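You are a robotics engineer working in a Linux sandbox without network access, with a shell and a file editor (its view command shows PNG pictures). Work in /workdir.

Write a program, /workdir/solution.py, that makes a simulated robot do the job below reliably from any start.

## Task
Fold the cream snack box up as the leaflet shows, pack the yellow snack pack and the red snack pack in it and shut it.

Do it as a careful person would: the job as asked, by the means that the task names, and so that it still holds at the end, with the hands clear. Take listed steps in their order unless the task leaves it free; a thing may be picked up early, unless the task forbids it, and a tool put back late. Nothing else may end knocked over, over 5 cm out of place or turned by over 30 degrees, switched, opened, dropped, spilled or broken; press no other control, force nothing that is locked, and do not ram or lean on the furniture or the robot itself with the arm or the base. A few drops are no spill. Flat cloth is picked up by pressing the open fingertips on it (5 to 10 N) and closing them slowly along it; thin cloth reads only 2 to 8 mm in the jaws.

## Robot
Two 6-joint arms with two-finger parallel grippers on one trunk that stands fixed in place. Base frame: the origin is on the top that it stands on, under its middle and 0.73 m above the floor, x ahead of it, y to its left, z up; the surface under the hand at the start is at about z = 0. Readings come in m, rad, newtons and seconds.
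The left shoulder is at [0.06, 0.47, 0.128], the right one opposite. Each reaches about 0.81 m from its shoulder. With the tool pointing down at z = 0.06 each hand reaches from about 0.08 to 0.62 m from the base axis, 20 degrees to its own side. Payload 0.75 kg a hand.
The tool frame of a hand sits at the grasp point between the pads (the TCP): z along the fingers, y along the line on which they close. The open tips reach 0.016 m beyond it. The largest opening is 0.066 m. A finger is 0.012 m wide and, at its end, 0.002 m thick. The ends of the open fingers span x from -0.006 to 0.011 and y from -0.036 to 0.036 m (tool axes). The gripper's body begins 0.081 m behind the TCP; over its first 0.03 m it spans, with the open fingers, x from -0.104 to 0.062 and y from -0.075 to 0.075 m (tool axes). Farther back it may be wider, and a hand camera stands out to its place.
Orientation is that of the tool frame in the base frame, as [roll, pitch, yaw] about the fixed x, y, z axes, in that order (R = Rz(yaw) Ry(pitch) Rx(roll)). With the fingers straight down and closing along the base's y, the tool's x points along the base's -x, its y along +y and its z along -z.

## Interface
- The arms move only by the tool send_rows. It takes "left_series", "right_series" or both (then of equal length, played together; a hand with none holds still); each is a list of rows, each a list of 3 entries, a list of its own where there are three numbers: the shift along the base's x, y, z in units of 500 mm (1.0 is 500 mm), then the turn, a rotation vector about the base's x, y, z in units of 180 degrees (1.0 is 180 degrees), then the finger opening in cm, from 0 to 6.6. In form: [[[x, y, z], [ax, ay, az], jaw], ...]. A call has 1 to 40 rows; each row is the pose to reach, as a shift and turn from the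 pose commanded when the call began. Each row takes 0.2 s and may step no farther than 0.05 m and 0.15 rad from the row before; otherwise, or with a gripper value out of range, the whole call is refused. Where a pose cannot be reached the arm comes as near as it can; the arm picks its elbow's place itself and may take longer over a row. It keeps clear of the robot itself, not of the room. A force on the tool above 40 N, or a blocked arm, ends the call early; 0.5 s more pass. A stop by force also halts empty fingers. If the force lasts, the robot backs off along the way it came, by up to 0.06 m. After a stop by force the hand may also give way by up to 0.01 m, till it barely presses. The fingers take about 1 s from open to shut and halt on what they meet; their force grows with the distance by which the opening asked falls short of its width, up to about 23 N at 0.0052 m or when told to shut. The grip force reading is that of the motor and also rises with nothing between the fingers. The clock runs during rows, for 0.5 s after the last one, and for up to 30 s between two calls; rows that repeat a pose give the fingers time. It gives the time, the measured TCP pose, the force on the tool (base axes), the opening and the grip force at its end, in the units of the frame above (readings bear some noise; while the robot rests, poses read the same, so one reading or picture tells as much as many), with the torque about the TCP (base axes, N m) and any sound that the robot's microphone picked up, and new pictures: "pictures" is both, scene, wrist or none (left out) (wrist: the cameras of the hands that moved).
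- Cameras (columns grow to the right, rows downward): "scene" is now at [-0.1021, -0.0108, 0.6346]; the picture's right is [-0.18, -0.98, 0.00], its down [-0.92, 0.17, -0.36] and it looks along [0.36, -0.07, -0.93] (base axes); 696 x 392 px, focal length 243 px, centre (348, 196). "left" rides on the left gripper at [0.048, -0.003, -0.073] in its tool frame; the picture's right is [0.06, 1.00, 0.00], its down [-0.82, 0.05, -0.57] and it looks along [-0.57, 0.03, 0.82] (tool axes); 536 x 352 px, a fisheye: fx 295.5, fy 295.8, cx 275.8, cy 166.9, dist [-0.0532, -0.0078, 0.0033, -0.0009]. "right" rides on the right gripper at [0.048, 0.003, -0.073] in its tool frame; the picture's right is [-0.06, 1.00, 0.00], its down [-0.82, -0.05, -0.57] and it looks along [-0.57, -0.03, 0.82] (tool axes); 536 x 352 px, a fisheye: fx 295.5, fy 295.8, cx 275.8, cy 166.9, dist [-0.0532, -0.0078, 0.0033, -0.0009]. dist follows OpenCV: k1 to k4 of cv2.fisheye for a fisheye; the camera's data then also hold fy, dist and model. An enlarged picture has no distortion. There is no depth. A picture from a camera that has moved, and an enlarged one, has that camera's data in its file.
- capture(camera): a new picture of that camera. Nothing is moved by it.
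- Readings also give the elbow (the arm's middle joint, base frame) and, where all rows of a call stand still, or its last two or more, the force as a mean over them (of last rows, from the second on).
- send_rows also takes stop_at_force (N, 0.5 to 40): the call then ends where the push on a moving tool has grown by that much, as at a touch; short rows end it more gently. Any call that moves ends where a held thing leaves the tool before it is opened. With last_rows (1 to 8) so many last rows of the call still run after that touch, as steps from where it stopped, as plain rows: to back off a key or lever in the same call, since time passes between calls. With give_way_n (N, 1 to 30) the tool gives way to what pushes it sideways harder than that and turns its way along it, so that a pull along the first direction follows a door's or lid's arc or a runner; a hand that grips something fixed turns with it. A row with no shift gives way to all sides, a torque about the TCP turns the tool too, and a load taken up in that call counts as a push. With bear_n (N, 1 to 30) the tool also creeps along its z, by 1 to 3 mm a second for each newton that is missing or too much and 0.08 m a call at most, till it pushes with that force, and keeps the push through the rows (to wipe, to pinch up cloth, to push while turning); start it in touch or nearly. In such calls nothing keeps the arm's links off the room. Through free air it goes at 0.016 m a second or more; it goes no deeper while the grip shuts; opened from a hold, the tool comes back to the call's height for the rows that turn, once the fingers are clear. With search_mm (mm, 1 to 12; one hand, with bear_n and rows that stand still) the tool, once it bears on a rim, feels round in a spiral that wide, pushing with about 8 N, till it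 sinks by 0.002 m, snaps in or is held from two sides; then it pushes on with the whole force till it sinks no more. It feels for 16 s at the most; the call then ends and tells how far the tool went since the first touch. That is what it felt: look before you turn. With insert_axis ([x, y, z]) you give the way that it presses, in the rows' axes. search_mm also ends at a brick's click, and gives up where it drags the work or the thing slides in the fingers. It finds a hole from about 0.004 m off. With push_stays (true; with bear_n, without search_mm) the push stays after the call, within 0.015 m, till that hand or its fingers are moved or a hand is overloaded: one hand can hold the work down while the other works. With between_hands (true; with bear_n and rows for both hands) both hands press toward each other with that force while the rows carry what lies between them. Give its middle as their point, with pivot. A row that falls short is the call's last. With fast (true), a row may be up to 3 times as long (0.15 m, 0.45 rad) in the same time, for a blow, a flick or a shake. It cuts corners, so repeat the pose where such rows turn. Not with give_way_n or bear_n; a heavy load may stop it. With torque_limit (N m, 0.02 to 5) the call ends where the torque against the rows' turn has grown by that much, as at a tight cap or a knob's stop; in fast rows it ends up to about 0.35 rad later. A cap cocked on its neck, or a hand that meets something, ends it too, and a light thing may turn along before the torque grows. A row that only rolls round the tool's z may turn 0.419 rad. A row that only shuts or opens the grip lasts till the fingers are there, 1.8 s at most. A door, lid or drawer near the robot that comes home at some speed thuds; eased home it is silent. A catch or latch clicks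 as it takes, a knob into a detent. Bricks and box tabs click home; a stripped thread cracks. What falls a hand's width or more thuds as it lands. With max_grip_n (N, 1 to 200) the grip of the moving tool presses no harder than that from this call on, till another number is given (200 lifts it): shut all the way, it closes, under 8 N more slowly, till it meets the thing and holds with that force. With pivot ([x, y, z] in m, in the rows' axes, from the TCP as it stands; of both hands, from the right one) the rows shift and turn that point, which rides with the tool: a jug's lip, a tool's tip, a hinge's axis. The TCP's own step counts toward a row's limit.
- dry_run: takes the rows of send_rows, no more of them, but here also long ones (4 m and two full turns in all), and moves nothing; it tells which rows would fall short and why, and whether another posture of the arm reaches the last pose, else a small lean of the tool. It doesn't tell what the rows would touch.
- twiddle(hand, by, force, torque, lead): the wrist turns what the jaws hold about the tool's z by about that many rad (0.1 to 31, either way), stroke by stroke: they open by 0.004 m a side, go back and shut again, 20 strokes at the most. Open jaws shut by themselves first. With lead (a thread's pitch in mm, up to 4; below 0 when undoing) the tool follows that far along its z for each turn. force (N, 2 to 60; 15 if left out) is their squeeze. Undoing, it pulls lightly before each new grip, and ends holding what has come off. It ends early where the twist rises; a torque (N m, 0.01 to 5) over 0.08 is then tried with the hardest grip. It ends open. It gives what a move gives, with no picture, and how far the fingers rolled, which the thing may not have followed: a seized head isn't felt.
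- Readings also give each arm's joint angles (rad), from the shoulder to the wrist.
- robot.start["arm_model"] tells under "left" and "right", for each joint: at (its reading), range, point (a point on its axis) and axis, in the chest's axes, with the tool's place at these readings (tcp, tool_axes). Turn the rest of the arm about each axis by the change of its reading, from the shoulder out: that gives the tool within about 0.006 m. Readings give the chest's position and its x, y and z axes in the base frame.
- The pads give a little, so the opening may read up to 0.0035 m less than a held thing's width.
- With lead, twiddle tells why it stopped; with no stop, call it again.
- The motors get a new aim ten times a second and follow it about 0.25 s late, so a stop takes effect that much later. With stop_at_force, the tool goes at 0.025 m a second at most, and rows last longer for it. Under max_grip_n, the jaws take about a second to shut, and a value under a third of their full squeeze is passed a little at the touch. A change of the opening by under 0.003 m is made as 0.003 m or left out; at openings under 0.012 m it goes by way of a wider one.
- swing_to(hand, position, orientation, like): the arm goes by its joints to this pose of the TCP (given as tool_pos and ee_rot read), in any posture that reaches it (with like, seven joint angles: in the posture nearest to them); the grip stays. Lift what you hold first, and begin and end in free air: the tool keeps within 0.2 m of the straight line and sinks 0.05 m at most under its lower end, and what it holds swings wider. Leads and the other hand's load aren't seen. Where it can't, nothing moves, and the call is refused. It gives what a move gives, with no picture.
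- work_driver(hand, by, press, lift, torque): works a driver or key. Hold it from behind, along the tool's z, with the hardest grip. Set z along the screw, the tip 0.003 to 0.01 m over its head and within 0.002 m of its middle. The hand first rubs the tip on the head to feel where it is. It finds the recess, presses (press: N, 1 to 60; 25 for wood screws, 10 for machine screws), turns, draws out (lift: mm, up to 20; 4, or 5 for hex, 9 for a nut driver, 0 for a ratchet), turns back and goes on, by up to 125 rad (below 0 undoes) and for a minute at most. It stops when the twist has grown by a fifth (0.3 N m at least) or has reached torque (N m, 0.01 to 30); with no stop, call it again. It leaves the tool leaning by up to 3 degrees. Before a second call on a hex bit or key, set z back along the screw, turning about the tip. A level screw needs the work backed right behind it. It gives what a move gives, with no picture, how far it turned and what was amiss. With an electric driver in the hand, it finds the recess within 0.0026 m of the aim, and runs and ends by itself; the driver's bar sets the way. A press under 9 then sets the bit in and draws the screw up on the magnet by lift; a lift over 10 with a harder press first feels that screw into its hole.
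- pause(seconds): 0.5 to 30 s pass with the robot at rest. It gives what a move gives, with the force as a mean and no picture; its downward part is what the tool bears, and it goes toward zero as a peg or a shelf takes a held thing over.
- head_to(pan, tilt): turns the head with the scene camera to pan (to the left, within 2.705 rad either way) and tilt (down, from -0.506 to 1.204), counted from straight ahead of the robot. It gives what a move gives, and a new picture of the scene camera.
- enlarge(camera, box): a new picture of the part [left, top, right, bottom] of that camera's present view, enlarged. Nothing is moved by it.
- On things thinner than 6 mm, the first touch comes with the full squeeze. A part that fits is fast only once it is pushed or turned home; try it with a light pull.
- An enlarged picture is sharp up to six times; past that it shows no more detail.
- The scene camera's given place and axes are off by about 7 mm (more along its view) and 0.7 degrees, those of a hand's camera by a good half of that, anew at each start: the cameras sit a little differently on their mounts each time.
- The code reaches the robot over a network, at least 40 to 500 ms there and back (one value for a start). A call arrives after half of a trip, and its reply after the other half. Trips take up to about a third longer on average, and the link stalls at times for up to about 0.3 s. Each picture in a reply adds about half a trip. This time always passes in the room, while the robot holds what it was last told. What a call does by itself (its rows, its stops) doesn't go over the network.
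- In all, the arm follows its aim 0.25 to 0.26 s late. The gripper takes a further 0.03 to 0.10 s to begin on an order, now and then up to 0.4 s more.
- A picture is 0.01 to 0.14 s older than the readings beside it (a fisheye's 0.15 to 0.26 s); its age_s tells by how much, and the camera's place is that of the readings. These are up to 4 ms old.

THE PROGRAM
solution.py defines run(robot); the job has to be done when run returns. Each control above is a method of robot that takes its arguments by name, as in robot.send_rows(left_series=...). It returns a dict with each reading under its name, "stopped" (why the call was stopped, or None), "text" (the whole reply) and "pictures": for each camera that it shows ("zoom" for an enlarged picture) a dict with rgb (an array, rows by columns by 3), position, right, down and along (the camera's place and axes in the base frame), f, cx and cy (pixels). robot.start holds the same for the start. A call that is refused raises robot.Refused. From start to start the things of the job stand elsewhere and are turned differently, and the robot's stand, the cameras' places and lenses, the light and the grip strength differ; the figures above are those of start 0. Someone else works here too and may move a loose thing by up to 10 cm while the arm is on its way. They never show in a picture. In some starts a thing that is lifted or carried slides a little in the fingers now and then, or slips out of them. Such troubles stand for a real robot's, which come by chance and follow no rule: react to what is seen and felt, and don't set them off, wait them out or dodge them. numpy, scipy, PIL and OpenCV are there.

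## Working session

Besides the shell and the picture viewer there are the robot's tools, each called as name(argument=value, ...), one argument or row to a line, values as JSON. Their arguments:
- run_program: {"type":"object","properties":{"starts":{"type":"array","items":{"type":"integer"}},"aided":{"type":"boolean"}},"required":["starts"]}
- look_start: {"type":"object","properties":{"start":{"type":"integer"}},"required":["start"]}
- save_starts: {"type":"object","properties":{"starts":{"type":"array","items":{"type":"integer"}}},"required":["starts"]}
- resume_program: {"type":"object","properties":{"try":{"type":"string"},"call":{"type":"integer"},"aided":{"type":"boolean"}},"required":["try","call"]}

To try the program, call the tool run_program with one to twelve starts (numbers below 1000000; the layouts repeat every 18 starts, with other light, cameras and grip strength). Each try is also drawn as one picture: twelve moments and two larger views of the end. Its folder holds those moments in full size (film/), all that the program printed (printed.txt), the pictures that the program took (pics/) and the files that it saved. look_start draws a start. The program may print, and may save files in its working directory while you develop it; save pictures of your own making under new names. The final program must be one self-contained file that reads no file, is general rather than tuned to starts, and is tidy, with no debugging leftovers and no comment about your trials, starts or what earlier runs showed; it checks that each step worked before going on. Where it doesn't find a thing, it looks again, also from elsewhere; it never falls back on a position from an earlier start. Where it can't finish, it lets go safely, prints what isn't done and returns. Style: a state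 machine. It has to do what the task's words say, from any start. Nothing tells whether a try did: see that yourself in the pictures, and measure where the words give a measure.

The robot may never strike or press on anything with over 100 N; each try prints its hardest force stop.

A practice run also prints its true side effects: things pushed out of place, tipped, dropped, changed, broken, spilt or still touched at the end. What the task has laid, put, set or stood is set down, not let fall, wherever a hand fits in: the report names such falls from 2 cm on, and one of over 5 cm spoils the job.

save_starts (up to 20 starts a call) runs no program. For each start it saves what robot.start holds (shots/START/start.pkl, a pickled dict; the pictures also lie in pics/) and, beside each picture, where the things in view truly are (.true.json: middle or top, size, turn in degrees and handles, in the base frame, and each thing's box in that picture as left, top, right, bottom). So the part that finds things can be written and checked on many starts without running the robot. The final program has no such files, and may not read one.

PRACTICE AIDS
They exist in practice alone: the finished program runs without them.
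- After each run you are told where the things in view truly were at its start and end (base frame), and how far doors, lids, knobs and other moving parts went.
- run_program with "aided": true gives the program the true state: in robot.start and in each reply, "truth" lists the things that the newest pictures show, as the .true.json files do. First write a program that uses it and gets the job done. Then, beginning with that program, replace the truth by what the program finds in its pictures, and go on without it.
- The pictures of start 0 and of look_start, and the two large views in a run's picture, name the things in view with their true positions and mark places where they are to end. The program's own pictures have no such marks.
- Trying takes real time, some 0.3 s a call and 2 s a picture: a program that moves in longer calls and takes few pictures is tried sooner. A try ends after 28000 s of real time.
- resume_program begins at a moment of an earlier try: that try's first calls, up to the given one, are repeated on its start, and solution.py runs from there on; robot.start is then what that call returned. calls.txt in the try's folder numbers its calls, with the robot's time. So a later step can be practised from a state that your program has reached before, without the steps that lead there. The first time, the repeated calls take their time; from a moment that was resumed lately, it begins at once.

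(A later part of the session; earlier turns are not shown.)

```bash
cd /workdir && cat src/c_plan.py src/d_see.py
```

```text
# ---------------------------------------------------------------- keeping clear
# Arms are rows of spheres; everything else is a solid: (centre, axes, half sizes).

FINGER = np.array([(5, 15, 9), (9, 32, 14), (14, 52, 19), (16, 75, 22)]) * MM
BODY = np.array([(0, y, -104, 22) for y in (-56, -28, 0, 28, 56)] + [
    (46, 0, -92, 22), (35, 0, -122, 20), (-82, 0, -138, 30), (-45, 0, -130, 25),
    (0, 0, -135, 36), (0, 0, -172, 36), (0, 0, -210, 38)]) * MM
FOREARM_AT, UPPER_AT = np.linspace(.13, 1, 7)[:, None], np.array([[.5], [.75]])
RADII = np.r_[np.repeat(FINGER[:, 2], 2), BODY[:, 3], [.035] * len(FOREARM_AT), [.05] * len(UPPER_AT)]
ENDS, FINGERS, WHOLE_HAND = 6, 2 * len(FINGER), 2 * len(FINGER) + len(BODY)
HOVER = .07

POSTS = [(0, 0, .053, .06)] + [(x, y, .102, .025) for x, y, _ in SHOULDER.values()]
ROBOT = [(Z * .1, np.eye(3), np.array([.03, .03, .1])), (np.array([-.075, 0, .28]), turn(Y, -22.5), np.array([.02, .02, .2]))] + [
    (np.array([x + ahead, y, z]), np.eye(3), np.array(size)) for x, y, _ in SHOULDER.values()
    for ahead, z, size in ((0, .06, (.062, .062, .1)), (-.14, .02, (.07, .055, .06)))]


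def hand_spheres(p, R, width):
    local = np.vstack([[(0, s * (width / 2 + y), -d) for y, d, _ in FINGER for s in (1, -1)], BODY[:, :3]])
    return p[..., None, :] + local @ np.swapaxes(R, -1, -2)


def spheres(side, q, width):
    elbow, wrist, tip, R = links(side, q)
    elbow, wrist = elbow[..., None, :], wrist[..., None, :]
    return np.concatenate([hand_spheres(tip, R, width), wrist + (elbow - wrist) * FOREARM_AT,
                           SHOULDER[side] + (elbow - SHOULDER[side]) * UPPER_AT], -2)


def outside(*excess):
    """The distance from a body, given by how much its size is exceeded along each axis; below zero inside."""
    return np.sqrt(sum(np.maximum(d, 0) ** 2 for d in excess)) + np.minimum(np.maximum.reduce(excess), 0)


def distance(points, solids):
    """From each point to the nearest solid."""
    flat, nearest = points.reshape(-1, 3).T, np.full(points.shape[:-1], 1.).ravel()
    for centre, axes, size in solids:
        nearest = np.minimum(nearest, outside(*np.abs(axes.T @ flat - (centre @ axes)[:, None]) - size[:, None]))
    return nearest.reshape(points.shape[:-1])


def from_robot(points):
    x, y, z = np.moveaxis(points, -1, 0)
    return np.minimum.reduce([distance(points, ROBOT)] + [outside(np.hypot(x - a, y - b) - radius, z - top) for a, b, radius, top in POSTS])


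def room(points, solids, skip=0):
    """The least gap between the spheres of an arm, but for the first few, and the solids."""
    return (distance(points[..., skip:, :], solids) - RADII[skip:points.shape[-2]]).min(-1)


def headroom(points):
    """The least gap between an arm and the table, but for the ends of the fingers."""
    return (points[..., ENDS:, 2] - RADII[ENDS:points.shape[-2]]).min(-1) + 3 * MM


def fixed_room(points, solids):
    """The least gap to the robot's own body and to the things that are to stay put."""
    return np.minimum((from_robot(points[..., :-len(UPPER_AT), :]) - RADII[:-len(UPPER_AT)]).min(-1), room(points, solids))


def between(a, b):
    """The least gap between two arms or hands."""
    squares = (a * a).sum(-1)[..., None] + (b * b).sum(-1)[..., None, :] - 2 * a @ np.swapaxes(b, -1, -2)
    radii = RADII[:a.shape[-2]].astype(a.dtype)
    return (np.sqrt(np.abs(squares)) - (radii[:, None] + radii)).min((-1, -2))


def strain(q):
    """How awkward a posture is: 0 at ease, 1 and more near a limit or with the arm straight."""
    q = np.moveaxis(q, -1, 0)
    return np.maximum.reduce([0 * q[0], (q[1] - .95) / .2, (.85 - q[2]) / .4, (.35 - q[2]) / .02, (q[2] - 2.5) / .4, (np.abs(q[3]) - 1.3) / .9,
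                              (.6 - q[4]) / .35, (q[4] - 1.9) / .22, (np.abs(q[5]) - 2.2) / .65])


def crowding(gap, ample=.025):
    """The cost of a gap: nothing where it is ample, 1 at a fifth of that, and steeply more below."""
    return (np.maximum(ample - gap, 0) / (.8 * ample)) ** 3


# ---------------------------------------------------------------- who does what, and where

def leaning():
    """Orientations of a hand that is used as a plain poker, and their costs."""
    ways = np.array([(tilt, azimuth, roll) for tilt in (0, 18, 34, 48) for azimuth in (range(0, 360, 30) if tilt else [0])
                     for roll in range(0, 360, 60)])
    return np.array([turn(turn(Z, azimuth) @ X, tilt) @ turn(Z, roll) @ frame(-Z, Y) for tilt, azimuth, roll in ways]), .15 * (ways[:, 0] / 45) ** 2


POKERS = leaning()


def astride(outward, leans=(0,), best=0, tilts=(-44, -32, -18, 0, 18, 32, 44), weight=.2):
    """Orientations with the jaws across a crease, tilted along it and leaning outward from it, and their costs."""
    ways, crease = np.array(list(itertools.product((1, -1), tilts, leans))), np.cross(outward, Z)
    tools = [turn(crease, -lean) @ turn(outward, tilt) @ frame(-Z, outward * flip) for flip, tilt, lean in ways]
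    return np.array(tools), weight * (ways[:, 1] / 45) ** 2 + .01 * np.abs(ways[:, 2] - best)


Key = collections.namedtuple('Key', 'p box turn', defaults=[np.eye(3)])
Part = collections.namedtuple('Part', 'arm label R')


class Role:
    """The ways in which a hand could do its part of a step, and what they cost wherever the box stands.

    A stroke is (label, keys, orientations, their costs). A key is a point that the hand passes, the box as it
    then is, and by what the hand has turned. The fingers may touch the `touched` panels and the `handled` things.
    A helper `meets` the leading hand at pairs of keys; if none are given, it stays at its first key.
    """

    def __init__(self, strokes, width, touched, handled=(), meets=None):
        self.width, self.touched, self.handled, self.meets, self.gaps = width, touched, handled, meets, {}
        self.labels, self.boxes = [stroke[0] for stroke in strokes], [key.box for key in strokes[0][1]]
        self.stroke = np.concatenate([np.full(len(stroke[2]), i) for i, stroke in enumerate(strokes)])
        self.plain = np.concatenate([stroke[2] for stroke in strokes])
        points = np.array([[key.p for key in keys] + [keys[0].p + HOVER * Z] for _, keys, _, _ in strokes])
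        turns = np.array([[key.turn for key in keys + keys[:1]] for _, keys, _, _ in strokes])
        self.points, self.tools = points.swapaxes(0, 1)[:, self.stroke], turns.swapaxes(0, 1)[:, self.stroke] @ self.plain
        self.hands = np.float32(hand_spheres(self.points, self.tools, width))
        self.solids = [(box.solids([name for name in PANELS if name not in touched]), box.solids(touched)) for box in self.boxes]
        gap = np.min([np.minimum(room(hand, rest) + 3 * MM, room(hand, handles, FINGERS))
                      for hand, (rest, handles) in zip(self.hands, self.solids)], 0)
        self.cost = np.concatenate([stroke[3] for stroke in strokes]) + crowding(gap, .015) + crowding(headroom(self.hands).min(0), .018)
        self.cost -= self.cost.min()
        self.ways = np.flatnonzero(self.cost < 3)

    def postures(self, arm, ways, R, t):
        """The joint angles at the keys, and the cost so far, were the box turned and shifted like this."""
        R, t = R[..., None, None, :, :], t[..., None, None, :]
        q = solve(arm.side, apply(R, self.points[:, ways]) + t, R @ self.tools[:, ways])
        return q, self.cost[ways] + 2 * strain(q).max(-2) ** 3

    def price(self, arm, ways, R, t, world):
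        """The whole cost of each of these ways, and the arm's spheres at the keys."""
        q, cost = self.postures(arm, ways, R, t)
        at = spheres(arm.side, q, self.width)
        limbs = np.min([room((points - t) @ R, rest + handles, WHOLE_HAND) for points, (rest, handles) in zip(at, self.solids)], 0)
        return cost + crowding(np.minimum(fixed_room(at, world.but(*self.handled)).min(0), limbs)), at

    def meetings(self, lead):
        return self.meets or [(key, 0) for key in range(len(lead.points))]

    def clash(self, lead, way):
        """What each of this helper's ways costs beside one way of the leading hand."""
        if way not in self.gaps:
            self.gaps[way] = np.min([between(self.hands[k, self.ways], lead.hands[i, way]) for i, k in self.meetings(lead)], 0)
        return crowding(self.gaps[way], .035)


def cast(world, roles, R=np.eye(3), t=np.zeros(3), bound=np.inf, jointly=lambda lead, helper: 0.):
    """Give the leading role to one arm and the helpers' to the other; returns the cost and their parts."""
    (lead, *helpers), best = roles, (bound, None)
    for arm in world.rig.arms:
        other = world.rig.other(arm)
        ways = cheapest(lead, lead.ways, lead.postures(arm, lead.ways, R, t)[1], 120, best[0])
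        if not len(ways):
            continue
        costs, at = lead.price(arm, ways, R, t, world)
        rough = [helper.postures(other, helper.ways, R, t)[1] for helper in helpers if costs.min() < best[0]]
        for i in cheapest(lead, ways, costs, 18, best[0], True):
            cost, parts = costs[i], [Part(arm, lead.labels[lead.stroke[ways[i]]], lead.plain[ways[i]])]
            for helper, estimate in zip(helpers, rough):
                if cost >= best[0]:
                    break
                extra = np.array([jointly(parts[0].label, label) for label in helper.labels])[helper.stroke]
                picks = cheapest(helper, helper.ways, estimate + helper.clash(lead, ways[i]) + extra[helper.ways], 45, best[0] - cost)
                if not len(picks):
                    cost = np.inf
                    break
                more, there = helper.price(other, picks, R, t, world)
                more += extra[picks] + crowding(np.min([between(there[k], at[j, i]) for j, k in helper.meetings(lead)], 0), .035)
                pick = picks[np.argmin(more)]
                cost, parts = cost + more.min(), parts + [Part(other, helper.labels[helper.stroke[pick]], helper.plain[pick])]
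            if cost < best[0]:
                best = cost, parts
    return best


def cheapest(role, ways, costs, count, bound, indices=False):
    """About so many of these ways, cheapest first, with a fair share for each stroke."""
    order = np.argsort(costs)
    order = order[costs[order] < bound]
    strokes = role.stroke[ways[order]]
    rank = (np.cumsum(strokes[:, None] == np.arange(len(role.labels)), 0))[np.arange(len(order)), strokes]
    order = order[np.sort(np.argsort(rank, kind='stable')[:count])]
    return order if indices else ways[order]


# ---------------------------------------------------------------- pictures
# Pixels and directions in a picture are complex numbers: column + 1j * row.

DIRECTIONS = 12


class View:
    """A picture, the camera that took it, and the edges in it."""

    def __init__(self, picture, p=None, R=None):
        self.picture, self.rgb = picture, np.ascontiguousarray(picture['rgb'])
        self.p, self.R = self.given(picture) if p is None else (p, R)
        self.free = np.ones(self.rgb.shape[:2], np.uint8)
        self.bare, self.fields = np.zeros(self.free.shape, np.float32), {}

    def slopes(self):
        """For each direction of a normal, the squared slopes across a short stretch of edge, along it, and broadly across it."""
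        light, steps, slopes = np.log(self.rgb + np.float32(25)), np.arange(-5., 6), []
        broad = cv2.GaussianBlur(light, (0, 0), 2.5)
        broad = np.gradient(broad, axis=1), np.gradient(broad, axis=0)
        for angle in np.arange(DIRECTIONS) * np.pi / DIRECTIONS:
            u = (steps + 1j * steps[:, None]) * np.exp(-1j * angle)
            bell = np.exp(-(u.real / .85) ** 2 / 2 - (u.imag / 2.2) ** 2 / 2)
            images = [cv2.filter2D(light, -1, np.float32(bell * v / (bell * v * v).sum())) for v in (u.real, u.imag)]
            images.append(cv2.addWeighted(broad[0], np.cos(angle), broad[1], np.sin(angle), 0))
            slopes.append([cv2.transform(image * image, np.ones((1, 3))) for image in images])
        return np.swapaxes(slopes, 0, 1)

    def learn_card(self, box):
        """Mark what is clearly bluer than the card is here, and so cannot be card."""
        light = np.log(cv2.GaussianBlur(self.rgb, (0, 0), 1) + np.float32(8))
        warmth, u = light[..., 0] - light[..., 2], self.project(np.array([box.at(x, y, 3) for x in range(-80, 81, 16) for y in range(-72, 73, 16)]))
        card = np.quantile(self.read(warmth, u), .35)
        self.bare = np.clip((card - .16 - cv2.dilate(warmth, np.ones((3, 3)))) / .08, 0, 1) * self.free

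    @staticmethod
    def given(picture):
        axes = np.column_stack([picture[axis] for axis in ('right', 'down', 'along')])
        return np.array(picture['position'], float), matrix(rotvec(axes))

    def pose(self, mount):
        """The camera's pose once it is shifted and turned a little in its own axes."""
        return self.p + mount[..., :3] @ self.R.T, self.R @ matrix(mount[..., 3:])

    def project(self, points, mount=None):
        p, R = (self.p, self.R) if mount is None else self.pose(mount)
        d, lens = (points - p[..., None, :]) @ R, self.picture
        u = d[..., 0] + 1j * d[..., 1]
        if lens.get('model') == 'fisheye':
            angle = np.minimum(np.arctan2(np.abs(u), d[..., 2]), 1.5)
            u = u / (np.abs(u) + 1e-12) * angle * np.polyval([*lens['dist'][::-1], 1], angle ** 2)
        else:
            u = u / np.maximum(d[..., 2], 1e-3)
        return u.real * lens['f'] + lens['cx'] - .5 + 1j * (u.imag * lens.get('fy', lens['f']) + lens['cy'] - .5)

    def pixel(self, point):
        """How long a pixel is at that point."""
        return np.linalg.norm(point - self.p) / self.picture['f']

    def normals(self, points, tangents):
        return 1j * np.exp(1j * np.angle(self.project(points + tangents * 1e-4) - self.project(points)))

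    @staticmethod
    def read(image, u):
        flat = u.ravel()
        flat = np.r_[flat, np.zeros(-len(flat) % 1024)].reshape(-1, 1024)
        values = cv2.remap(image, np.float32(flat.real), np.float32(flat.imag), cv2.INTER_LINEAR)
        return values.reshape(flat.size, *image.shape[2:])[:u.size].reshape(u.shape + image.shape[2:])

    def edges(self, u, normals, blur=0., faint=.035):
        """How clearly an edge with this normal runs through each pixel: 1 at most, below 0 if it runs across."""
        if (blur, faint) not in self.fields:
            across, along, broad = self.slopes
            fields = (np.maximum(across - broad, 0) - along) / (across + along + faint ** 2) * self.free
            fields = [cv2.GaussianBlur(field, (0, 0), blur) * (1 + .5 * blur * blur) ** .5 for field in fields] if blur else fields
            self.fields[blur, faint] = np.minimum(np.pad(fields, ((0, 0), (2, 2), (0, 0))), 1).reshape(-1, self.free.shape[1])
        rows, k = len(self.free), np.round(np.angle(normals) / np.pi * DIRECTIONS) % DIRECTIONS
        return self.read(self.fields[blur, faint], u.real + 1j * (np.clip(u.imag, -1, rows) + 2 + k * (rows + 4)))

    def hide(self, points):
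        """Mark what the convex body round these points covers."""
        u = self.project(points[(points - self.p) @ self.R[:, 2] > .03])
        if len(u):
            cv2.fillConvexPoly(self.free, cv2.convexHull(np.int32(np.column_stack([u.real, u.imag]))), 0)

    def top(self, centre, reach, step):
        """The level plane through the centre as seen from above, rows along x; and its points."""
        steps = np.arange(-reach, reach, step)
        points = centre + steps[:, None, None] * X + steps[:, None] * Y
        return self.read(self.rgb, self.project(points)), points


# ---------------------------------------------------------------- the box in a picture

PLACE_SPREAD = np.array([.01, .01, .05])
SCANS = ([{name: range(0, 120, 2)} for name in CREASES if name.endswith('side')]
         + [{'front wall': range(0, 96, 5), 'inner wall': range(-6, 115, 6)}, {'back wall': range(0, 94, 4), 'lid': range(-3, 99, 3)}]
         + [{name: range(-50 if 'ear' in name else -4, 126, 2)} for name in CREASES if not name.endswith('side')])
FLAT_LOW, FLAT_HIGH = (np.array([pick(outline, 0) for *_, outline in PANELS.values()])[:, None] * MM for pick in (np.min, np.max))


class Outline:
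    """The card's edges as a view would show them: where the face ends, and how wide the cut face is beside it."""

    def __init__(self, view, box):
        points, out, inner = box.rim()
        self.side = np.sign(((view.p - points) * inner).sum(-1))[..., None]
        self.points, self.tangents = self.face(box), np.cross(inner, out)
        self.at, self.normals = view.project(self.points), view.normals(self.points, self.tangents)
        band = view.project(points - inner * self.side * CARD / 2) - self.at
        self.band = self.normals * (band / self.normals).real * (((view.p - points) * out).sum(-1) > 0) * ~RIM_CREASE
        R, t = box.moves()
        start, eye = ((p - t[..., None, :]) @ R - Z * CARD / 2 for p in (self.points[..., None, :, :], view.p))
        part = start[..., 2:] / (start[..., 2:] - eye[..., 2:] + 1e-12)
        hit = (start + (eye - start) * part)[..., :2]
        hidden = (((hit > FLAT_LOW) & (hit < FLAT_HIGH)).all(-1) & (part[..., 0] > .002) & (part[..., 0] < 1)).any(-2)
        bends = np.stack([box.yaw * 0] + [np.abs(box.angles[name]) for name in CREASES], -1)[..., RIM_PANEL]
        weight = np.float32(~hidden * view.read(view.free, self.at) * np.where(RIM_CREASE, bends > 35, 1))
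        self.weight = weight / np.maximum(self.crowd(weight, RIM_SPACING * MM / view.pixel(points.reshape(-1, 3).mean(0))), 1)
        self.astray = view.read(view.bare, view.project(points - out * 3 * MM))

    def crowd(self, weight, spacing):
        """How many edges run through each point's place in the picture; together they count as one."""
        at = np.complex64(self.at)
        apart = (at[..., None, :] - at[..., None]) * np.complex64(self.normals.conj()[..., None])
        near = np.maximum(1 - np.abs(apart.real) / 3.5, 0) * np.maximum(1 - np.abs(apart.imag) / np.float32(2 * spacing), 0)
        return (near @ weight[..., None])[..., 0] / 2

    def face(self, box):
        points, out, inner = box.rim()
        return points + (inner * self.side - out * (self.side > 0) * RIM_CREASE[:, None]) * CARD / 2

    def clarity(self, view, blur=0.):
        return (view.edges(self.at, self.normals, blur) + view.edges(self.at + self.band, self.normals, blur)) / 2

    def score(self, view, blur=0.):
        """Edges that show count for this outline; those that fail to, and card where there is none, against it."""
        return (self.weight * (self.clarity(view, blur) - .22) - self.astray).sum(-1)

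    def share(self, view, names=PANELS):
        """What part of these panels' edges shows where it should, and of how many points."""
        weight = self.weight * np.isin(RIM_PANEL, [list(PANELS).index(name) for name in names])
        return weight @ (self.clarity(view) > .3) / max(weight.sum(), 1), weight.sum()

    def offsets(self, view, reach):
        """How far along its normal each point's edge was found, and how clearly."""
        steps = np.arange(-reach - 1, reach + 1.1, .5)
        u, normals = self.at[:, None] + self.normals[:, None] * steps, self.normals[:, None]
        profile = sum(np.sqrt(np.maximum(view.edges(v, normals, faint=.15), 0)) for v in (u, u + self.band[:, None])) / 2
        before, here, after = profile[:, :-2], profile[:, 1:-1], profile[:, 2:]
        peaks = (here > before) * (here >= after) * np.minimum(here, .45) * (1 - .5 * (steps[1:-1] / (reach + 1)) ** 2)
        pick = np.arange(len(u)), np.argmax(peaks + .1 * here * (peaks > 0), 1)
        a, b, c = before[pick], here[pick], after[pick]
        return steps[1:-1][pick[1]] + .25 * np.clip((a - c) / (a - 2 * b + c - 1e-9), -1, 1), np.clip(peaks[pick] / .15 - .7, 0, 1)


def refine(view, box, spread, reaches, expected=None):
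    """Fit the box's state and then the camera's mount, as far as they have a spread, to the edges.

    The view is moved by the fit. Returns the box and the information matrix of what was fitted.
    """
    free = np.flatnonzero(spread)
    spread, moved = spread[free], np.zeros(6)
    prior = np.r_[(expected or box).state(), moved][free]
    for reach in reaches:
        outline, state = Outline(view, box), np.r_[box.state(), np.zeros(6)]
        offsets, clear = outline.offsets(view, reach)
        trials = state + np.eye(len(state))[free] * 1e-5
        u = view.project(outline.face(Box.of(trials[:, :-6])), trials[:, -6:])
        J = ((u - outline.at) / outline.normals).real.T / 1e-5
        step, off = np.zeros(len(free)), np.r_[box.state(), moved][free] - prior
        for scale in np.geomspace(reach * .7, max(.5, reach * .12), 6):
            weights = outline.weight * clear / (1 + ((J @ step - offsets) / scale) ** 2) ** 2 / (2 * scale) ** 2
            pull = 1 / (spread ** 2 + (off + step) ** 2 / 4)
            information = J.T @ (J * weights[:, None]) + np.diag(pull)
            step = np.linalg.solve(information, J.T @ (weights * offsets) - pull * off)
        state[free] += step
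        box, moved = Box.of(state[:-6]), moved + state[-6:]
        view.p, view.R = view.pose(state[-6:])
    return box, information


def places(xs, ys, yaws):
    return np.stack(np.meshgrid(xs, ys, yaws), -1).reshape(-1, 3)


def around(place, step, n, arm):
    """A grid of places round one, in steps that move a point at that distance from it alike."""
    steps = np.arange(-n, n + 1) * step
    return place + places(steps, steps, steps / arm)


def search(view, points, tangents, candidates, step, keep):
    """The places, best first and with their scores, at which these edges of a rigid thing show; hidden ones count a little."""
    def scores(trials, blur):
        R = np.swapaxes(about(2, trials[:, 2]), 1, 2)
        at = points @ R + (trials * [1, 1, 0])[:, None]
        u = view.project(at)
        return (view.edges(u, view.normals(at, tangents @ R), round(blur / pixel, 1)) + .35 * (1 - view.read(view.free, u))).mean(1)

    pixel, arm = view.pixel(candidates.mean(0) * [1, 1, 0]), np.linalg.norm(points[:, :2], axis=1).mean()
    coarse, found = np.concatenate([scores(part, step * .6) for part in np.array_split(candidates, len(candidates) // 2000 + 1)]), []
    for _ in range(keep):
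        place = candidates[np.argmax(coarse)]
        coarse[np.linalg.norm((candidates - place) * [1, 1, arm], axis=1) < 2.5 * step] = -1
        for fine in step / 2, step / 4, step / 8:
            trials = around(place, fine, 2, arm)
            values = scores(trials, max(fine * .6, pixel / 2))
            place = trials[np.argmax(values)]
        found.append((values.max(), place))
    return sorted(found, key=lambda pair: -pair[0])


def search_box(view, box, candidates, step, keep=8):
    """The box in the best of these places, its creases as they are."""
    outline = Outline(view, box)
    pick = np.flatnonzero(~RIM_CREASE & (outline.points[:, 2] < .07))[::4]
    found = search(view, (outline.points[pick] - box.centre) @ box.R, outline.tangents[pick] @ box.R, candidates, step, keep)
    return max((box.placed(*place) for _, place in found), key=lambda box: Outline(view, box).score(view, 1.))


def scan(view, box, ranges, reluctance):
    """The box with the angles, out of all these, that fit best; card doesn't go through the table."""
    grid = np.array(list(itertools.product(*ranges.values())), float)
    columns = [3 + CREASES.index(name) for name in ranges]
    states = np.tile(box.state(), (len(grid) + 1, 1))
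    states[1:, columns] = grid
    scores = -reluctance * np.minimum(((states - states[0]) / 20) ** 2, 1).sum(1)
    scores -= 50 * (Box.of(states).bend(FRONT) > 255)
    for part in np.array_split(np.arange(len(states)), len(states) // 12 + 1):
        outline = Outline(view, Box.of(states[part]))
        scores[part] += outline.score(view, 1.2 * len(ranges)) - 20 * (outline.points[..., 2].min(1) < -5 * MM)
    return Box.of(states[np.argmax(scores)])


def fit_box(view, guess, loose):
    """The box as the view shows it. The loose creases, and those whose panels don't show as guessed, may be anywhere."""
    guess = guess.bent({name: 0. for name in CREASES if abs(guess.angles[name]) < 3} | (LATCHED if latched(guess) else {}))
    box, locked = search_box(view, guess, around(guess.state()[:3], 5 * MM, 4, .15), 5 * MM, 2), LATCHED if latched(guess) else ()
    spread = [0. if name in locked else 8. if name in loose else 2. if guess.angles[name] else .5 for name in CREASES]
    spread = np.r_[PLACE_SPREAD, spread, np.zeros(6)]
    box, _ = refine(view, box, spread, (6, 4, 3))
    for _ in range(2):
        outline, before = Outline(view, box), box
        unclear = [name for name in CREASES for share, points in [outline.share(view, [name])] if share < .55 and points > 4]
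        for ranges in SCANS:
            if set(ranges) & {*loose, *unclear} - {*locked}:
                box = scan(view, box, ranges, 2 if set(ranges) & set(loose) else 5)
        box, _ = refine(view, box, spread, (4, 3, 2))
        if np.abs(box.state() - before.state()).max() < 1.5:
            break
    return box
```

```bash
cd /workdir && cat src/e_eyes.py src/f_hands.py
```

```text
# ---------------------------------------------------------------- finding the other things

PACK, BOARD, LEAFLET = np.array([54, 122, 22]) * MM, np.array([190, 170, 9]) * MM, np.array([420, 193, 265]) * MM
LABEL, LABEL_OFF = np.array([44, 40]) * MM, 21 * MM
LABEL_LINES = np.array([(14.5, 12.5, 2.5), (18, 4, 2.5), (11, -6.5, 4), (7, -15, 2.5)]) * MM  # half length, height, half height
COLOURS = {'yellow': lambda r, g, b: np.minimum(r, g) - b - 1.5 * np.maximum(r - g - .3, 0), 'red': lambda r, g, b: r - np.maximum(g, b)}


def polygon(corners, spacing, closed=True):
    """Points along the sides of a polygon, and the tangents there."""
    corners = np.array(corners, float)
    sides = [(a, b, int(np.linalg.norm(b - a) / spacing)) for a, b in zip(corners, np.roll(corners, -1, 0))][:None if closed else -1]
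    return (np.vstack([a + (b - a) * (np.arange(n)[:, None] + .5) / n for a, b, n in sides]),
            np.vstack([np.tile(unit(b - a), (n, 1)) for a, b, n in sides]))


SHAPES = {'board': polygon(np.array([(-.5, -.5, 1), (.5, -.5, 1), (.5, .5, 1), (-.5, .5, 1)]) * BOARD, .012),
          'leaflet': polygon(np.array([(-.5, -.05, .9), (-.5, -.5, 0), (.5, -.5, 0), (.5, -.05, .9)]) * LEAFLET, .012, False),
          'edge': polygon([(0, -.5, 0), (0, .5, 0)], .012, False)}


def solids_of(name, place):
    centre, R = place * [1, 1, 0], about(2, place[2])
    if name == 'board':
        return [(centre + Z * BOARD[2] / 2, R, BOARD / 2)]
    slope, size = np.degrees(np.arctan2(LEAFLET[1] / 2, LEAFLET[2])), np.array([LEAFLET[0], 6 * MM, np.hypot(LEAFLET[1] / 2, LEAFLET[2])])
    return [(centre + R @ (LEAFLET * [0, s / 4, .5]), R @ turn(X, s * slope), size / 2) for s in (1, -1)]


def colourful(rgb, colour):
    return COLOURS[colour](*np.moveaxis(np.log(rgb + np.float32(12)), -1, 0))


def labels(view, colour, on_table):
    """Points of the table's area at which a label of this colour may lie, likeliest first."""
    rgb, points = view.top(np.array([.15, 0, .028]), .55, 3 * MM)
    level = cv2.GaussianBlur(colourful(rgb, colour), (0, 0), 3.5) * (on_table(points) > 0)
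    peaks = np.argwhere((level == cv2.dilate(level, np.ones((21, 21)))) & (level > .4))
    return [points[i, j] for i, j in sorted(peaks, key=lambda peak: -level[tuple(peak)])[:4]]


def read_label(view, colour, near):
    """The pack whose label lies near this point, at its height, as a solid; None if there is none."""
    step = .5 * MM
    rgb, points = view.top(near, .06, step)
    level = colourful(rgb, colour)
    peak = np.quantile(level, .95)
    mask = cv2.morphologyEx(np.uint8(level > .72 * peak), cv2.MORPH_CLOSE, np.ones((5, 5)))
    outlines = cv2.findContours(mask, cv2.RETR_EXTERNAL, cv2.CHAIN_APPROX_NONE)[0]
    if peak < .6 or not outlines:
        return None
    mask = cv2.drawContours(0 * mask, [max(outlines, key=cv2.contourArea)], 0, 1, -1)
    pixels = np.argwhere(cv2.morphologyEx(mask, cv2.MORPH_OPEN, cv2.getStructuringElement(cv2.MORPH_ELLIPSE, (17, 17))))
    if not .8 < len(pixels) * step ** 2 / LABEL.prod() < 1.25:
        return None
    offsets = (pixels - pixels.mean(0)) @ [step, 1j * step]
    yaws = np.angle(-(offsets ** 4).sum()) / 4 + np.arange(4) * np.pi / 2
    ink, local = -level[tuple(pixels.T)], offsets * np.exp(-1j * yaws)[:, None]
    inner = np.abs(np.stack([local[0].real, local[0].imag])).max(0) < 18 * MM
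    text = np.any([(np.abs(local.real) < length) & (np.abs(local.imag - y) < height) for length, y, height in LABEL_LINES], 0)
    match = [np.corrcoef(ink[inner], lines[inner])[0, 1] for lines in text]
    R = about(2, yaws[np.argmax(match)])
    return (points[tuple(pixels.T)].mean(0) + R @ [0, LABEL_OFF, -PACK[2] / 2], R, PACK / 2) if max(match) > .25 else None


# ---------------------------------------------------------------- what is known of the scene

HEAD_TILT = 1.2
CALIBRATION_SPREAD = np.r_[[.04] * 6, [.012] * 3, [.003] * 3, [.008] * 3]
CORNERS = np.array(list(itertools.product((-1, 1), repeat=3)))
ROUND = unit([way for way in itertools.product((-1, 0, 1), repeat=3) if any(way)])
BODIES = [centre + CORNERS * (size + 4 * MM) @ axes.T for centre, axes, size in ROBOT] + [
    (x, y, 0) + np.vstack([about(2, np.arange(16) * np.pi / 8) @ (radius + 8 * MM, 0, z) for z in (0, top)]) for x, y, radius, top in POSTS]
FINGERS_IN_VIEW = np.int32([[(186, 98), (192, 145), (146, 352), (0, 352), (0, 168)], [(358, 98), (355, 145), (410, 352), (536, 352), (536, 168)]])


def balls(centres, radii):
    return (centres[:, None] + radii[:, None, None] * ROUND).reshape(-1, 3)


class World:
    """The box, the solids of the other things and the table's edges, kept up by looking."""

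    def __init__(self, rig):
        self.rig, self.box, self.things, self.spots = rig, None, {'unseen': [(Z * .1, np.eye(3), np.array([1, 1, .17]))]}, {}
        self.edges = [(-X, .065)]  # the robot's foot stands on the table, so it reaches back that far
        self.mount, self.head = np.zeros(6), None

    def imagined(self, box):
        world = copy.copy(self)
        world.box = box
        return world

    def but(self, *names):
        return [solid for name, solids in self.things.items() if name not in names for solid in solids]

    def on_table(self, points):
        """How far inside the table's edges each point lies."""
        return np.min([limit - points @ normal for normal, limit in self.edges], 0)

    def hide_robot(self, view, arms):
        for body in BODIES:
            view.hide(body)
        for arm in arms:
            at = spheres(arm.side, arm.joints() + arm.offset, arm.opening()) + arm.shift
            view.hide(balls(np.array([SHOULDER[arm.side], at[-len(UPPER_AT) - 1]]), np.array([.06, .05])))
            for part in slice(0, FINGERS, 2), slice(1, FINGERS, 2), slice(FINGERS, WHOLE_HAND), slice(WHOLE_HAND - 1, -len(UPPER_AT)):
                view.hide(balls(at[part], RADII[part] + 4 * MM))

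    def head_view(self, picture):
        view = View(picture)
        view.p, view.R = view.pose(self.mount)
        self.hide_robot(view, self.rig.arms)
        return view

    def wide(self, pan=None):
        reply = self.rig.call('capture', camera='scene') if pan is None else self.rig.call('head_to', pan=pan, tilt=HEAD_TILT)
        self.head = self.head_view(reply['pictures']['scene'])
        return self.head

    def zoom(self, points, margin):
        u, size = self.head.project(points), self.head.rgb.shape[1::-1]
        u, margin = np.column_stack([u.real, u.imag]), margin / self.head.pixel(points.mean(0))
        low = np.clip(u.min(0) - margin, 0, np.subtract(size, 40))
        corners = np.r_[low, np.clip(u.max(0) + margin, low + 40, size)]
        return self.head_view(self.rig.call('enlarge', camera='scene', box=[int(v) for v in corners])['pictures']['zoom'])

    def hand_picture(self, arm):
        """A picture of the hand's camera, and where that camera is said to sit from the fingertips."""
        self.rig.call('pause', seconds=.5)
        picture = self.rig.call('capture', camera=arm.side)['pictures'][arm.side]
        (p, R), (eye, axes) = arm.reading(), View.given(picture)
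        return picture, (eye - p) @ R - Z * TIP, R.T @ axes

    def hand_view(self, arm):
        (picture, eye, axes), (p, R) = self.hand_picture(arm), arm.pose()
        view = View(picture, p + R @ eye, R @ axes)
        view.p, view.R = view.pose(arm.mount)
        cv2.fillPoly(view.free, FINGERS_IN_VIEW, 0)
        self.hide_robot(view, [self.rig.other(arm)])
        return view, (arm.joints(), eye, axes)

    def find_blank(self):
        """Find the flat blank, and take the head camera's true height and tilt from it."""
        anywhere = places(np.arange(-.05, .4, .015), np.arange(-.42, .43, .015), np.radians(np.arange(0, 360, 5)))
        for pan in 0, .5, -.5:
            box = search_box(self.wide(pan), Box(.15, 0., 0.), anywhere, .015, 40)
            if Outline(self.head, box).share(self.head)[0] > .55:
                self.wide(0)
                view, fixed = self.zoom(box.corners(), .025), np.zeros(len(CREASES))
                box, _ = refine(view, box, np.r_[PLACE_SPREAD * 9, fixed, np.zeros(6)], (12, 8, 5))
                box, _ = refine(view, box, np.r_[PLACE_SPREAD * 9, fixed, .005, .005, .008, .01, .01, .01], (8, 5, 3, 2, 2))
                if Outline(view, box).share(view)[0] > .75:
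                    p, R = View.given(view.picture)
                    self.box, self.mount = box, np.r_[(view.p - p) @ R, rotvec(R.T @ view.R)]
                    return
        raise Retry('the flat box is nowhere to be seen')

    def find_surroundings(self):
        view, self.things, self.spots, self.edges = self.wide(), {}, {}, self.edges[:1]
        lines = np.array([(d * np.cos(a), d * np.sin(a), a) for a in np.radians(np.arange(-18, 19, 1.5)) for d in np.arange(.2, .6, .01)])
        for score, place in search(view, *SHAPES['edge'], lines, .01, 6):
            normal = about(2, place[2]) @ X
            if score > .56 and self.box.centre @ normal < place[:2] @ normal[:2] - .05:
                self.edges.append((normal, place[:2] @ normal[:2]))
        self.find_thing('leaflet', places(np.arange(.25, .65, .012), np.arange(-.55, .55, .012), np.radians(np.arange(-130, -49, 4))))
        for colour in COLOURS:
            self.find_pack(colour)
        x, y, _ = np.mean([self.things[colour][0][0] for colour in COLOURS], 0)
        near = np.arange(-.12, .12, .012)
        self.find_thing('board', places(x + near, y + near, np.radians(np.arange(0, 180, 5))))

    def find_thing(self, name, candidates):
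        """Take the best of these places for the thing, if it shows there clearly better than where it was."""
        candidates = candidates[self.on_table(candidates) > .06]
        if len(candidates):
            (score, place), *_ = search(self.head, *SHAPES[name], candidates, .012, 4)
            known = search(self.head, *SHAPES[name], self.spots[name][None], 3 * MM, 1)[0][0] if name in self.spots else 0
            if score > max(.55, known + .25):
                self.spots[name], self.things[name] = place, solids_of(name, place)

    def nearby(self, view, box):
        """The box where it best fits, should someone have moved it."""
        return search_box(view, box, around(box.state()[:3], .012, 10, .17), .012)

    def look(self, expected=None, wary=True):
        """Bring the box's state up to date; a step may have left its creases as expected or as they were."""
        guesses = [self.box] + ([self.box.bent(expected)] if expected else [])
        shown = ['floor'] + [name for name in CREASES if self.box.corners([name])[:, 2].max() > .01] + [
            name for loose in expected or () for name in family(loose)]
        self.wide()
        for attempt in range(3):
            view = self.zoom(np.vstack([box.corners(PANELS if attempt else shown) for box in guesses]), .03)
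            view.learn_card(guesses[0])
            box = max((fit_box(view, guess, expected or {}) for guess in guesses), key=lambda box: Outline(view, box).score(view))
            if Outline(view, box).share(view)[0] > (.72, .66, .6)[attempt] - .1 * (not wary):
                break
            if not wary:
                return
            guesses = [self.nearby(self.head, guess) for guess in guesses]
            expected = dict.fromkeys(CREASES) if attempt else expected
        else:
            raise Retry('the box is not to be made out')
        self.box = box
        for name, place in list(self.spots.items()) if wary else []:
            self.find_thing(name, around(place, .012, 9, .2))

    def confirm(self):
        """Make sure, just before touching it, that the box has not been moved."""
        view = self.wide()
        moved = self.nearby(view, self.box)
        if (np.abs(moved.corners(['floor']) - self.box.corners(['floor'])).max() > 5 * MM
                and Outline(view, moved).score(view, .6) > Outline(view, self.box).score(view, .6) + 15):
            self.box = moved
            raise Retry('the box has been moved')

    def rest_height(self, point):
        """How high the face lies on which a pack at this point rests."""
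        if self.in_box(point):
            return CARD
        return BOARD[2] * ('board' not in self.things or distance(point * [1, 1, 0], self.things['board']) < .01)

    def packed(self):
        return [colour for colour in COLOURS if colour in self.things and self.in_box(self.things[colour][0][0])]

    def in_box(self, point):
        return bool((np.abs((point - self.box.centre) @ self.box.R)[:2] < (.094, .085)).all())

    def across_box(self, colour):
        return (self.things[colour][0][0] - self.box.centre) @ self.box.R[:, 0]

    def well_laid(self, colour):
        """Whether the pack lies lengthwise in one half of the box, clear of where the wings and the flap go."""
        centre, axes, size = self.things[colour][0]
        x, y, _ = ((centre + np.array([(1, 1, 0), (1, -1, 0), (-1, 1, 0), (-1, -1, 0)]) * size @ axes.T - self.box.centre) @ self.box.R).T
        return bool((x * np.sign(x.mean())).min() > -6 * MM and np.abs(x).max() < .084 and y.min() > -.064 and y.max() < .088)

    def find_pack(self, colour):
        for pan in None, .5, -.5:
            for point in labels(self.wide(pan), colour, self.on_table):
                point = point * [1, 1, 0] + Z * (self.rest_height(point) + PACK[2])
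                pack = read_label(self.zoom(point[None], .07), colour, point)
                if pack:
                    self.things[colour] = [pack]
                    return pan and self.wide(0)
        self.wide(0)
        raise Retry(f'the {colour} snack pack is nowhere to be seen')

    def viewpoints(self, arm, used, count):
        """Postures, as unlike as may be, in which the flat blank tells the hand's camera well where it is."""
        view, (_, eye, axes) = self.hand_view(arm)
        aims = np.array([(*self.box.at(x, y), far) for x in (-70, 70) for y in (-140, -50, 50) for far in (.2, .28)])
        R, aims = np.repeat(POKERS[0], len(aims), 0), np.tile(aims, (len(POKERS[0]), 1))
        cameras = aims[:, :3] - R @ axes @ unit([0, -.2, 1]) * aims[:, 3:]
        q = solve(arm.side, cameras - R @ eye, R)
        at = spheres(arm.side, q, OPEN)
        fit = (strain(q) < .6) & (at[:, 0, 2] > .055) & (np.minimum(fixed_room(at, self.but()), headroom(at)) > .04)
        points, out, _ = (part[~RIM_CREASE][::2] for part in self.box.rim())
        rays = points - cameras[fit, None]
        view.p, view.R, view.free[:] = np.zeros(3), np.eye(3), 1
        cv2.fillPoly(view.free, FINGERS_IN_VIEW, 0)
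        seen = view.read(view.free, view.project(rays @ (R @ axes)[fit])) * np.all([from_robot(points - rays * t) > .01 for t in (.03, .15, .3)], 0)
        normals = unit(np.cross(rays, np.cross(Z, out))) * (seen / np.linalg.norm(rays, axis=-1))[..., None]
        J = np.concatenate([normals, np.cross(rays, normals)], -1) * view.picture['f']
        doubt = np.sqrt(np.linalg.inv(np.swapaxes(J, 1, 2) @ J + np.eye(6)).diagonal(0, 1, 2)[:, :3].sum(1))
        q = q[fit][doubt < max(1.2 * MM, np.quantile(doubt, .25) if len(doubt) else 0)]
        if len(q) < count:
            raise Retry('a hand cannot get a view of the box')
        picks = list(used) or [q[np.argmin(np.linalg.norm(q - q.mean(0), axis=1))]]
        while len(picks) < len(used) + count:
            picks.append(q[np.argmax(np.linalg.norm((q[:, None] - picks) * [1.5, 1.5, 1.5, .8, 1, .4], axis=-1).min(1))])
        return picks[len(used):]

    def sight(self, arm):
        """Where the hand's camera truly is, told by the flat blank in its picture; None if it doesn't show."""
        view, reading = self.hand_view(arm)
        outline, (p, R), fits = Outline(view, self.box), (view.p, view.R), []
        turns = np.radians(places(np.arange(-8, 8.1), np.arange(-8, 8.1), np.arange(-8, 8.1, 2)))
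        u = view.project(outline.points[::2], np.hstack([0 * turns, turns]))
        scores = view.edges(u, outline.normals[::2], 4, .1).sum(1)
        for _ in range(4):
            best = turns[np.argmax(scores)]
            scores[np.abs(turns - best).max(1) < .04] = -np.inf
            view.p, view.R = p, R @ matrix(best)
            _, information = refine(view, self.box, np.r_[np.zeros(3 + len(CREASES)), [.012] * 3, [.05] * 3], (14, 10, 7, 5, 3, 2, 2))
            outline = Outline(view, self.box)
            fits.append((outline.score(view), *outline.share(view), view.p, view.R, information))
        _, share, points, p, R, information = max(fits, key=lambda fit: fit[0])
        view.p, view.R = p, R
        if share > .8 and points > 50:
            spread = np.linalg.inv(information) / 2 + np.diag([.4 * MM] * 3 + [.002] * 3) ** 2
            return *reading, p, R, np.linalg.inv(np.linalg.cholesky(spread))


def calibrate(arm, sights):
    """Fit the offsets of the arm's joints, base and camera to its sights; returns how badly each is met."""
    q, eye, axes, seen_at, seen_axes, weights = map(np.array, zip(*sights))

    def misses(x):
        *_, p, R = links(arm.side, q + x[:6])
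        p, R = p + x[6:9] + apply(R, eye + axes @ x[9:12]), R @ axes @ matrix(x[12:])
        back = np.swapaxes(seen_axes, 1, 2)
        return apply(weights, np.hstack([apply(back, p - seen_at), rotvec(back @ R)]))

    x = least_squares(lambda x: np.r_[misses(x).ravel(), x / CALIBRATION_SPREAD], np.r_[arm.offset, arm.shift, arm.mount],
                      loss='soft_l1', f_scale=2, x_scale=CALIBRATION_SPREAD).x
    held = arm.joints_for(arm.p, arm.R)
    arm.offset, arm.shift, arm.mount = np.split(x, [6, 9])
    arm.p, arm.R = arm.pose_at(held)
    return np.sqrt((misses(x) ** 2).mean(1))


# ---------------------------------------------------------------- what the hands do

PARKED = np.array([0, -.1, 1.4, 0, 1.8, 0])
HOLD_FORCE = 20


def finger(R, width=0., side=None):
    """The four corners of a fingertip from the hand's point, and the edges that rise from them.

    Shut, both fingers count as one; of open ones, that on the given side.
    """
    faces = ((-2 * MM, -.445), (2 * MM, .445))
    if width:
        faces = np.sign(R[:, 1] @ side) * np.array([(width / 2 - .75 * MM, .0875), (width / 2 + 1.25 * MM, .445)])
    corners = np.array([(x * 6 * MM, y, 0) for x in (1, -1) for y, _ in faces])
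    edges = np.array([(x * .36, slope, -1) for x in (1, -1) for _, slope in faces])
    return corners @ R.T, edges @ R.T


def behind_edge(panel, along, tip, outward, depth, short=0.):
    """Where the hand is when its finger, `depth` past the free edge, bears on the panel from outside."""
    corners, edges = tip
    slope = -(edges @ outward) / edges[:, 2]
    i = np.argmax(slope - .02 * corners[:, 2] / MM)
    flank = unit(Z - outward * slope[i])
    down = flank if flank @ panel.inner > 0 else panel.out
    return panel.at(along, panel.high[1] - short, -CARD / 2) - down * depth - corners[i]


def behind_face(panel, along, out, tip):
    """Where the hand is when its fingertip is over this point of the outer face and bears on it."""
    p = panel.at(along, out) - tip[0].mean(0)
    return p + panel.inner * short_of(panel, p, tip)


def short_of(panel, p, tip):
    """How far a finger of the hand at p is from the panel's outer face."""
    corners, edges = tip
    local = ((p + corners + edges * np.arange(0, 70, 2)[:, None, None] * MM).reshape(-1, 3) - panel.origin) @ panel.axes
    over = np.all((local[:, :2] > panel.low) & (local[:, :2] < panel.high), 1)
    return -local[over if over.any() else slice(4), 2].max() - CARD / 2


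def sole(tip):
    """How far the lowest corner of a fingertip lies under the hand's point."""
    return -tip[0][:, 2].min()


def spread_over(items, count):
    return [items[i] for i in np.linspace(0, len(items) - 1, count).astype(int)]


class Hands:
    """Moves that the steps are made of."""

    def __init__(self, world):
        self.world, self.rig = world, world.rig

    def travel(self, arm, goal, width):
        """Take an arm through free air to these joint angles, by the clearest of a few routes."""
        start, other = arm.joints_for(arm.p, arm.R), self.rig.other(arm)
        solids = self.world.but() + (self.world.box.solids() if self.world.box else [])
        beside = spheres(other.side, other.joints() + other.offset, other.width) + other.shift

        def raised(q, by):
            return q - np.array([0, 1, -.3, 0, -.3, 0]) * by

        def path(route):
            return np.vstack([np.linspace(a, b, int(np.abs(b - a).max() / .075) + 2)[1:] for a, b in zip(route, route[1:])])

        def cost(route):
            at = spheres(arm.side, path(route) + arm.offset, max(width, arm.width)) + arm.shift
            return (crowding(np.minimum.reduce([fixed_room(at, solids), headroom(at), between(at, beside)]), .05) + .01).sum()

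        routes = [[start, raised(start, a), raised(goal, b), goal] for a, b in itertools.product((0, .25, .5), repeat=2)]
        routes += [[start, raised(start, a), np.r_[waist, PARKED[1:]], raised(goal, b), goal]
                   for a, b, waist in itertools.product((0, .25), (0, .25), (start[0], goal[0]))]
        arm.bias = np.zeros(6)
        arm.move([Way(*arm.pose_at(q), width, np.zeros(3)) for q in path(min(routes, key=cost))], step=None)

    def hover(self, arm, p, R, width=0., height=HOVER):
        self.travel(arm, arm.joints_for(p + Z * height, R), width)

    def park(self, arm):
        """Put an arm out of the head camera's way, and tell the robot anew where it is to be."""
        if np.abs(arm.joints_for(arm.p, arm.R) - PARKED).max() > 1e-4:
            self.travel(arm, PARKED, arm.width)
            p, R = arm.sent
            self.rig.call('swing_to', hand=arm.side, position=p.tolist(),
                          orientation=Rotation.from_matrix(R).as_euler('xyz').tolist())

    def press(self, arm, p, force, tip=None):
        """Set a fingertip down with the hand over the surface point p; tell how much too high it reads."""
        p = p + Z * sole(tip or finger(arm.R))
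        arm.move([Way(p + Z * 8 * MM), Way(p + Z * 3 * MM), Way(p, force=-Z * force)])
        for _ in range(4):
            if arm.felt()[2] > .6 * force:
                return arm.pose()[0][2] - p[2]
            arm.go(arm.p - Z * 2.5 * MM)
        raise Retry('the fingertips met nothing')

    def lift_off(self, arm, height=HOVER):
        p = arm.pose()[0]
        while height > .01 and strain(arm.joints_for(p + Z * height, arm.R)) > .9:
            height -= .01
        arm.bias = np.zeros(6)
        arm.move([Way(p + Z * 3 * MM, force=np.zeros(3)), Way(p + Z * height)])

    def leave(self, *arms):
        for arm in arms:
            self.lift_off(arm)
        for arm in arms:
            self.park(arm)

    def withdraw(self):
        """Let go of whatever the hands are at, draw them back and park them."""
        low = [arm for arm in self.rig.arms if arm.pose()[0][2] < .22]
        for arm in self.rig.arms:
            arm.forget()
        for arm in low:
            arm.go(width=min(OPEN, arm.opening() + .016) if arm.opening() > 1.5 * MM else 0., max_grip_n=200)
            arm.go(arm.p - arm.R[:, 2] * .03)
        self.leave(*low)
        for arm in self.rig.arms:
            self.park(arm)


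class Step(Hands):
    """A piece of work on the box as it now stands: its `roles`, the angles `expected` after it, and how to `play` it."""

    roles, expected = (), {}

    def __init__(self, world):
        super().__init__(world)
        self.box = world.box

    @staticmethod
    def jointly(lead, helper):
        return 0.

    def cast(self, R=np.eye(3), t=np.zeros(3), bound=np.inf):
        """The cost of the step and the hands' parts in it, were the box turned and shifted like this."""
        return cast(self.world, self.roles, R, t, bound, self.jointly)

    def through(self, names, keys, step=5):
        """The box at short steps while the named creases go from their present angles through the keys."""
        keys = np.array([[self.box.angles[name] for name in names], *keys], float)
        rows = [np.linspace(a, b, int(np.abs(b - a).sum() / step) + 2)[1:] for a, b in zip(keys, keys[1:])]
        return [self.box.bent(dict(zip(names, row))) for row in np.vstack([keys[:1], *rows])]

    def held(self, lead, xs, ys, best=(0, 0), weight=.1):
        """The leading role, and that of a hand which holds the floor down at one of these spots."""
        tools, costs = POKERS
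        strokes = [((x, y), [Key(self.box.at(x, y, 3), box) for box in lead.boxes], tools,
                    costs + weight * np.hypot(x - best[0], y - best[1]) / 50) for x in xs for y in ys]
        return lead, Role(strokes, 0., ['floor'])

    def take_up(self, hold, pusher, start, R, width):
        """Bring both hands over their places and hold the floor down."""
        spot = self.box.at(*hold.label, 3)
        self.hover(hold.arm, spot, hold.R)
        self.hover(pusher, start, R, width)
        self.world.confirm()
        self.press(hold.arm, spot, HOLD_FORCE)
```

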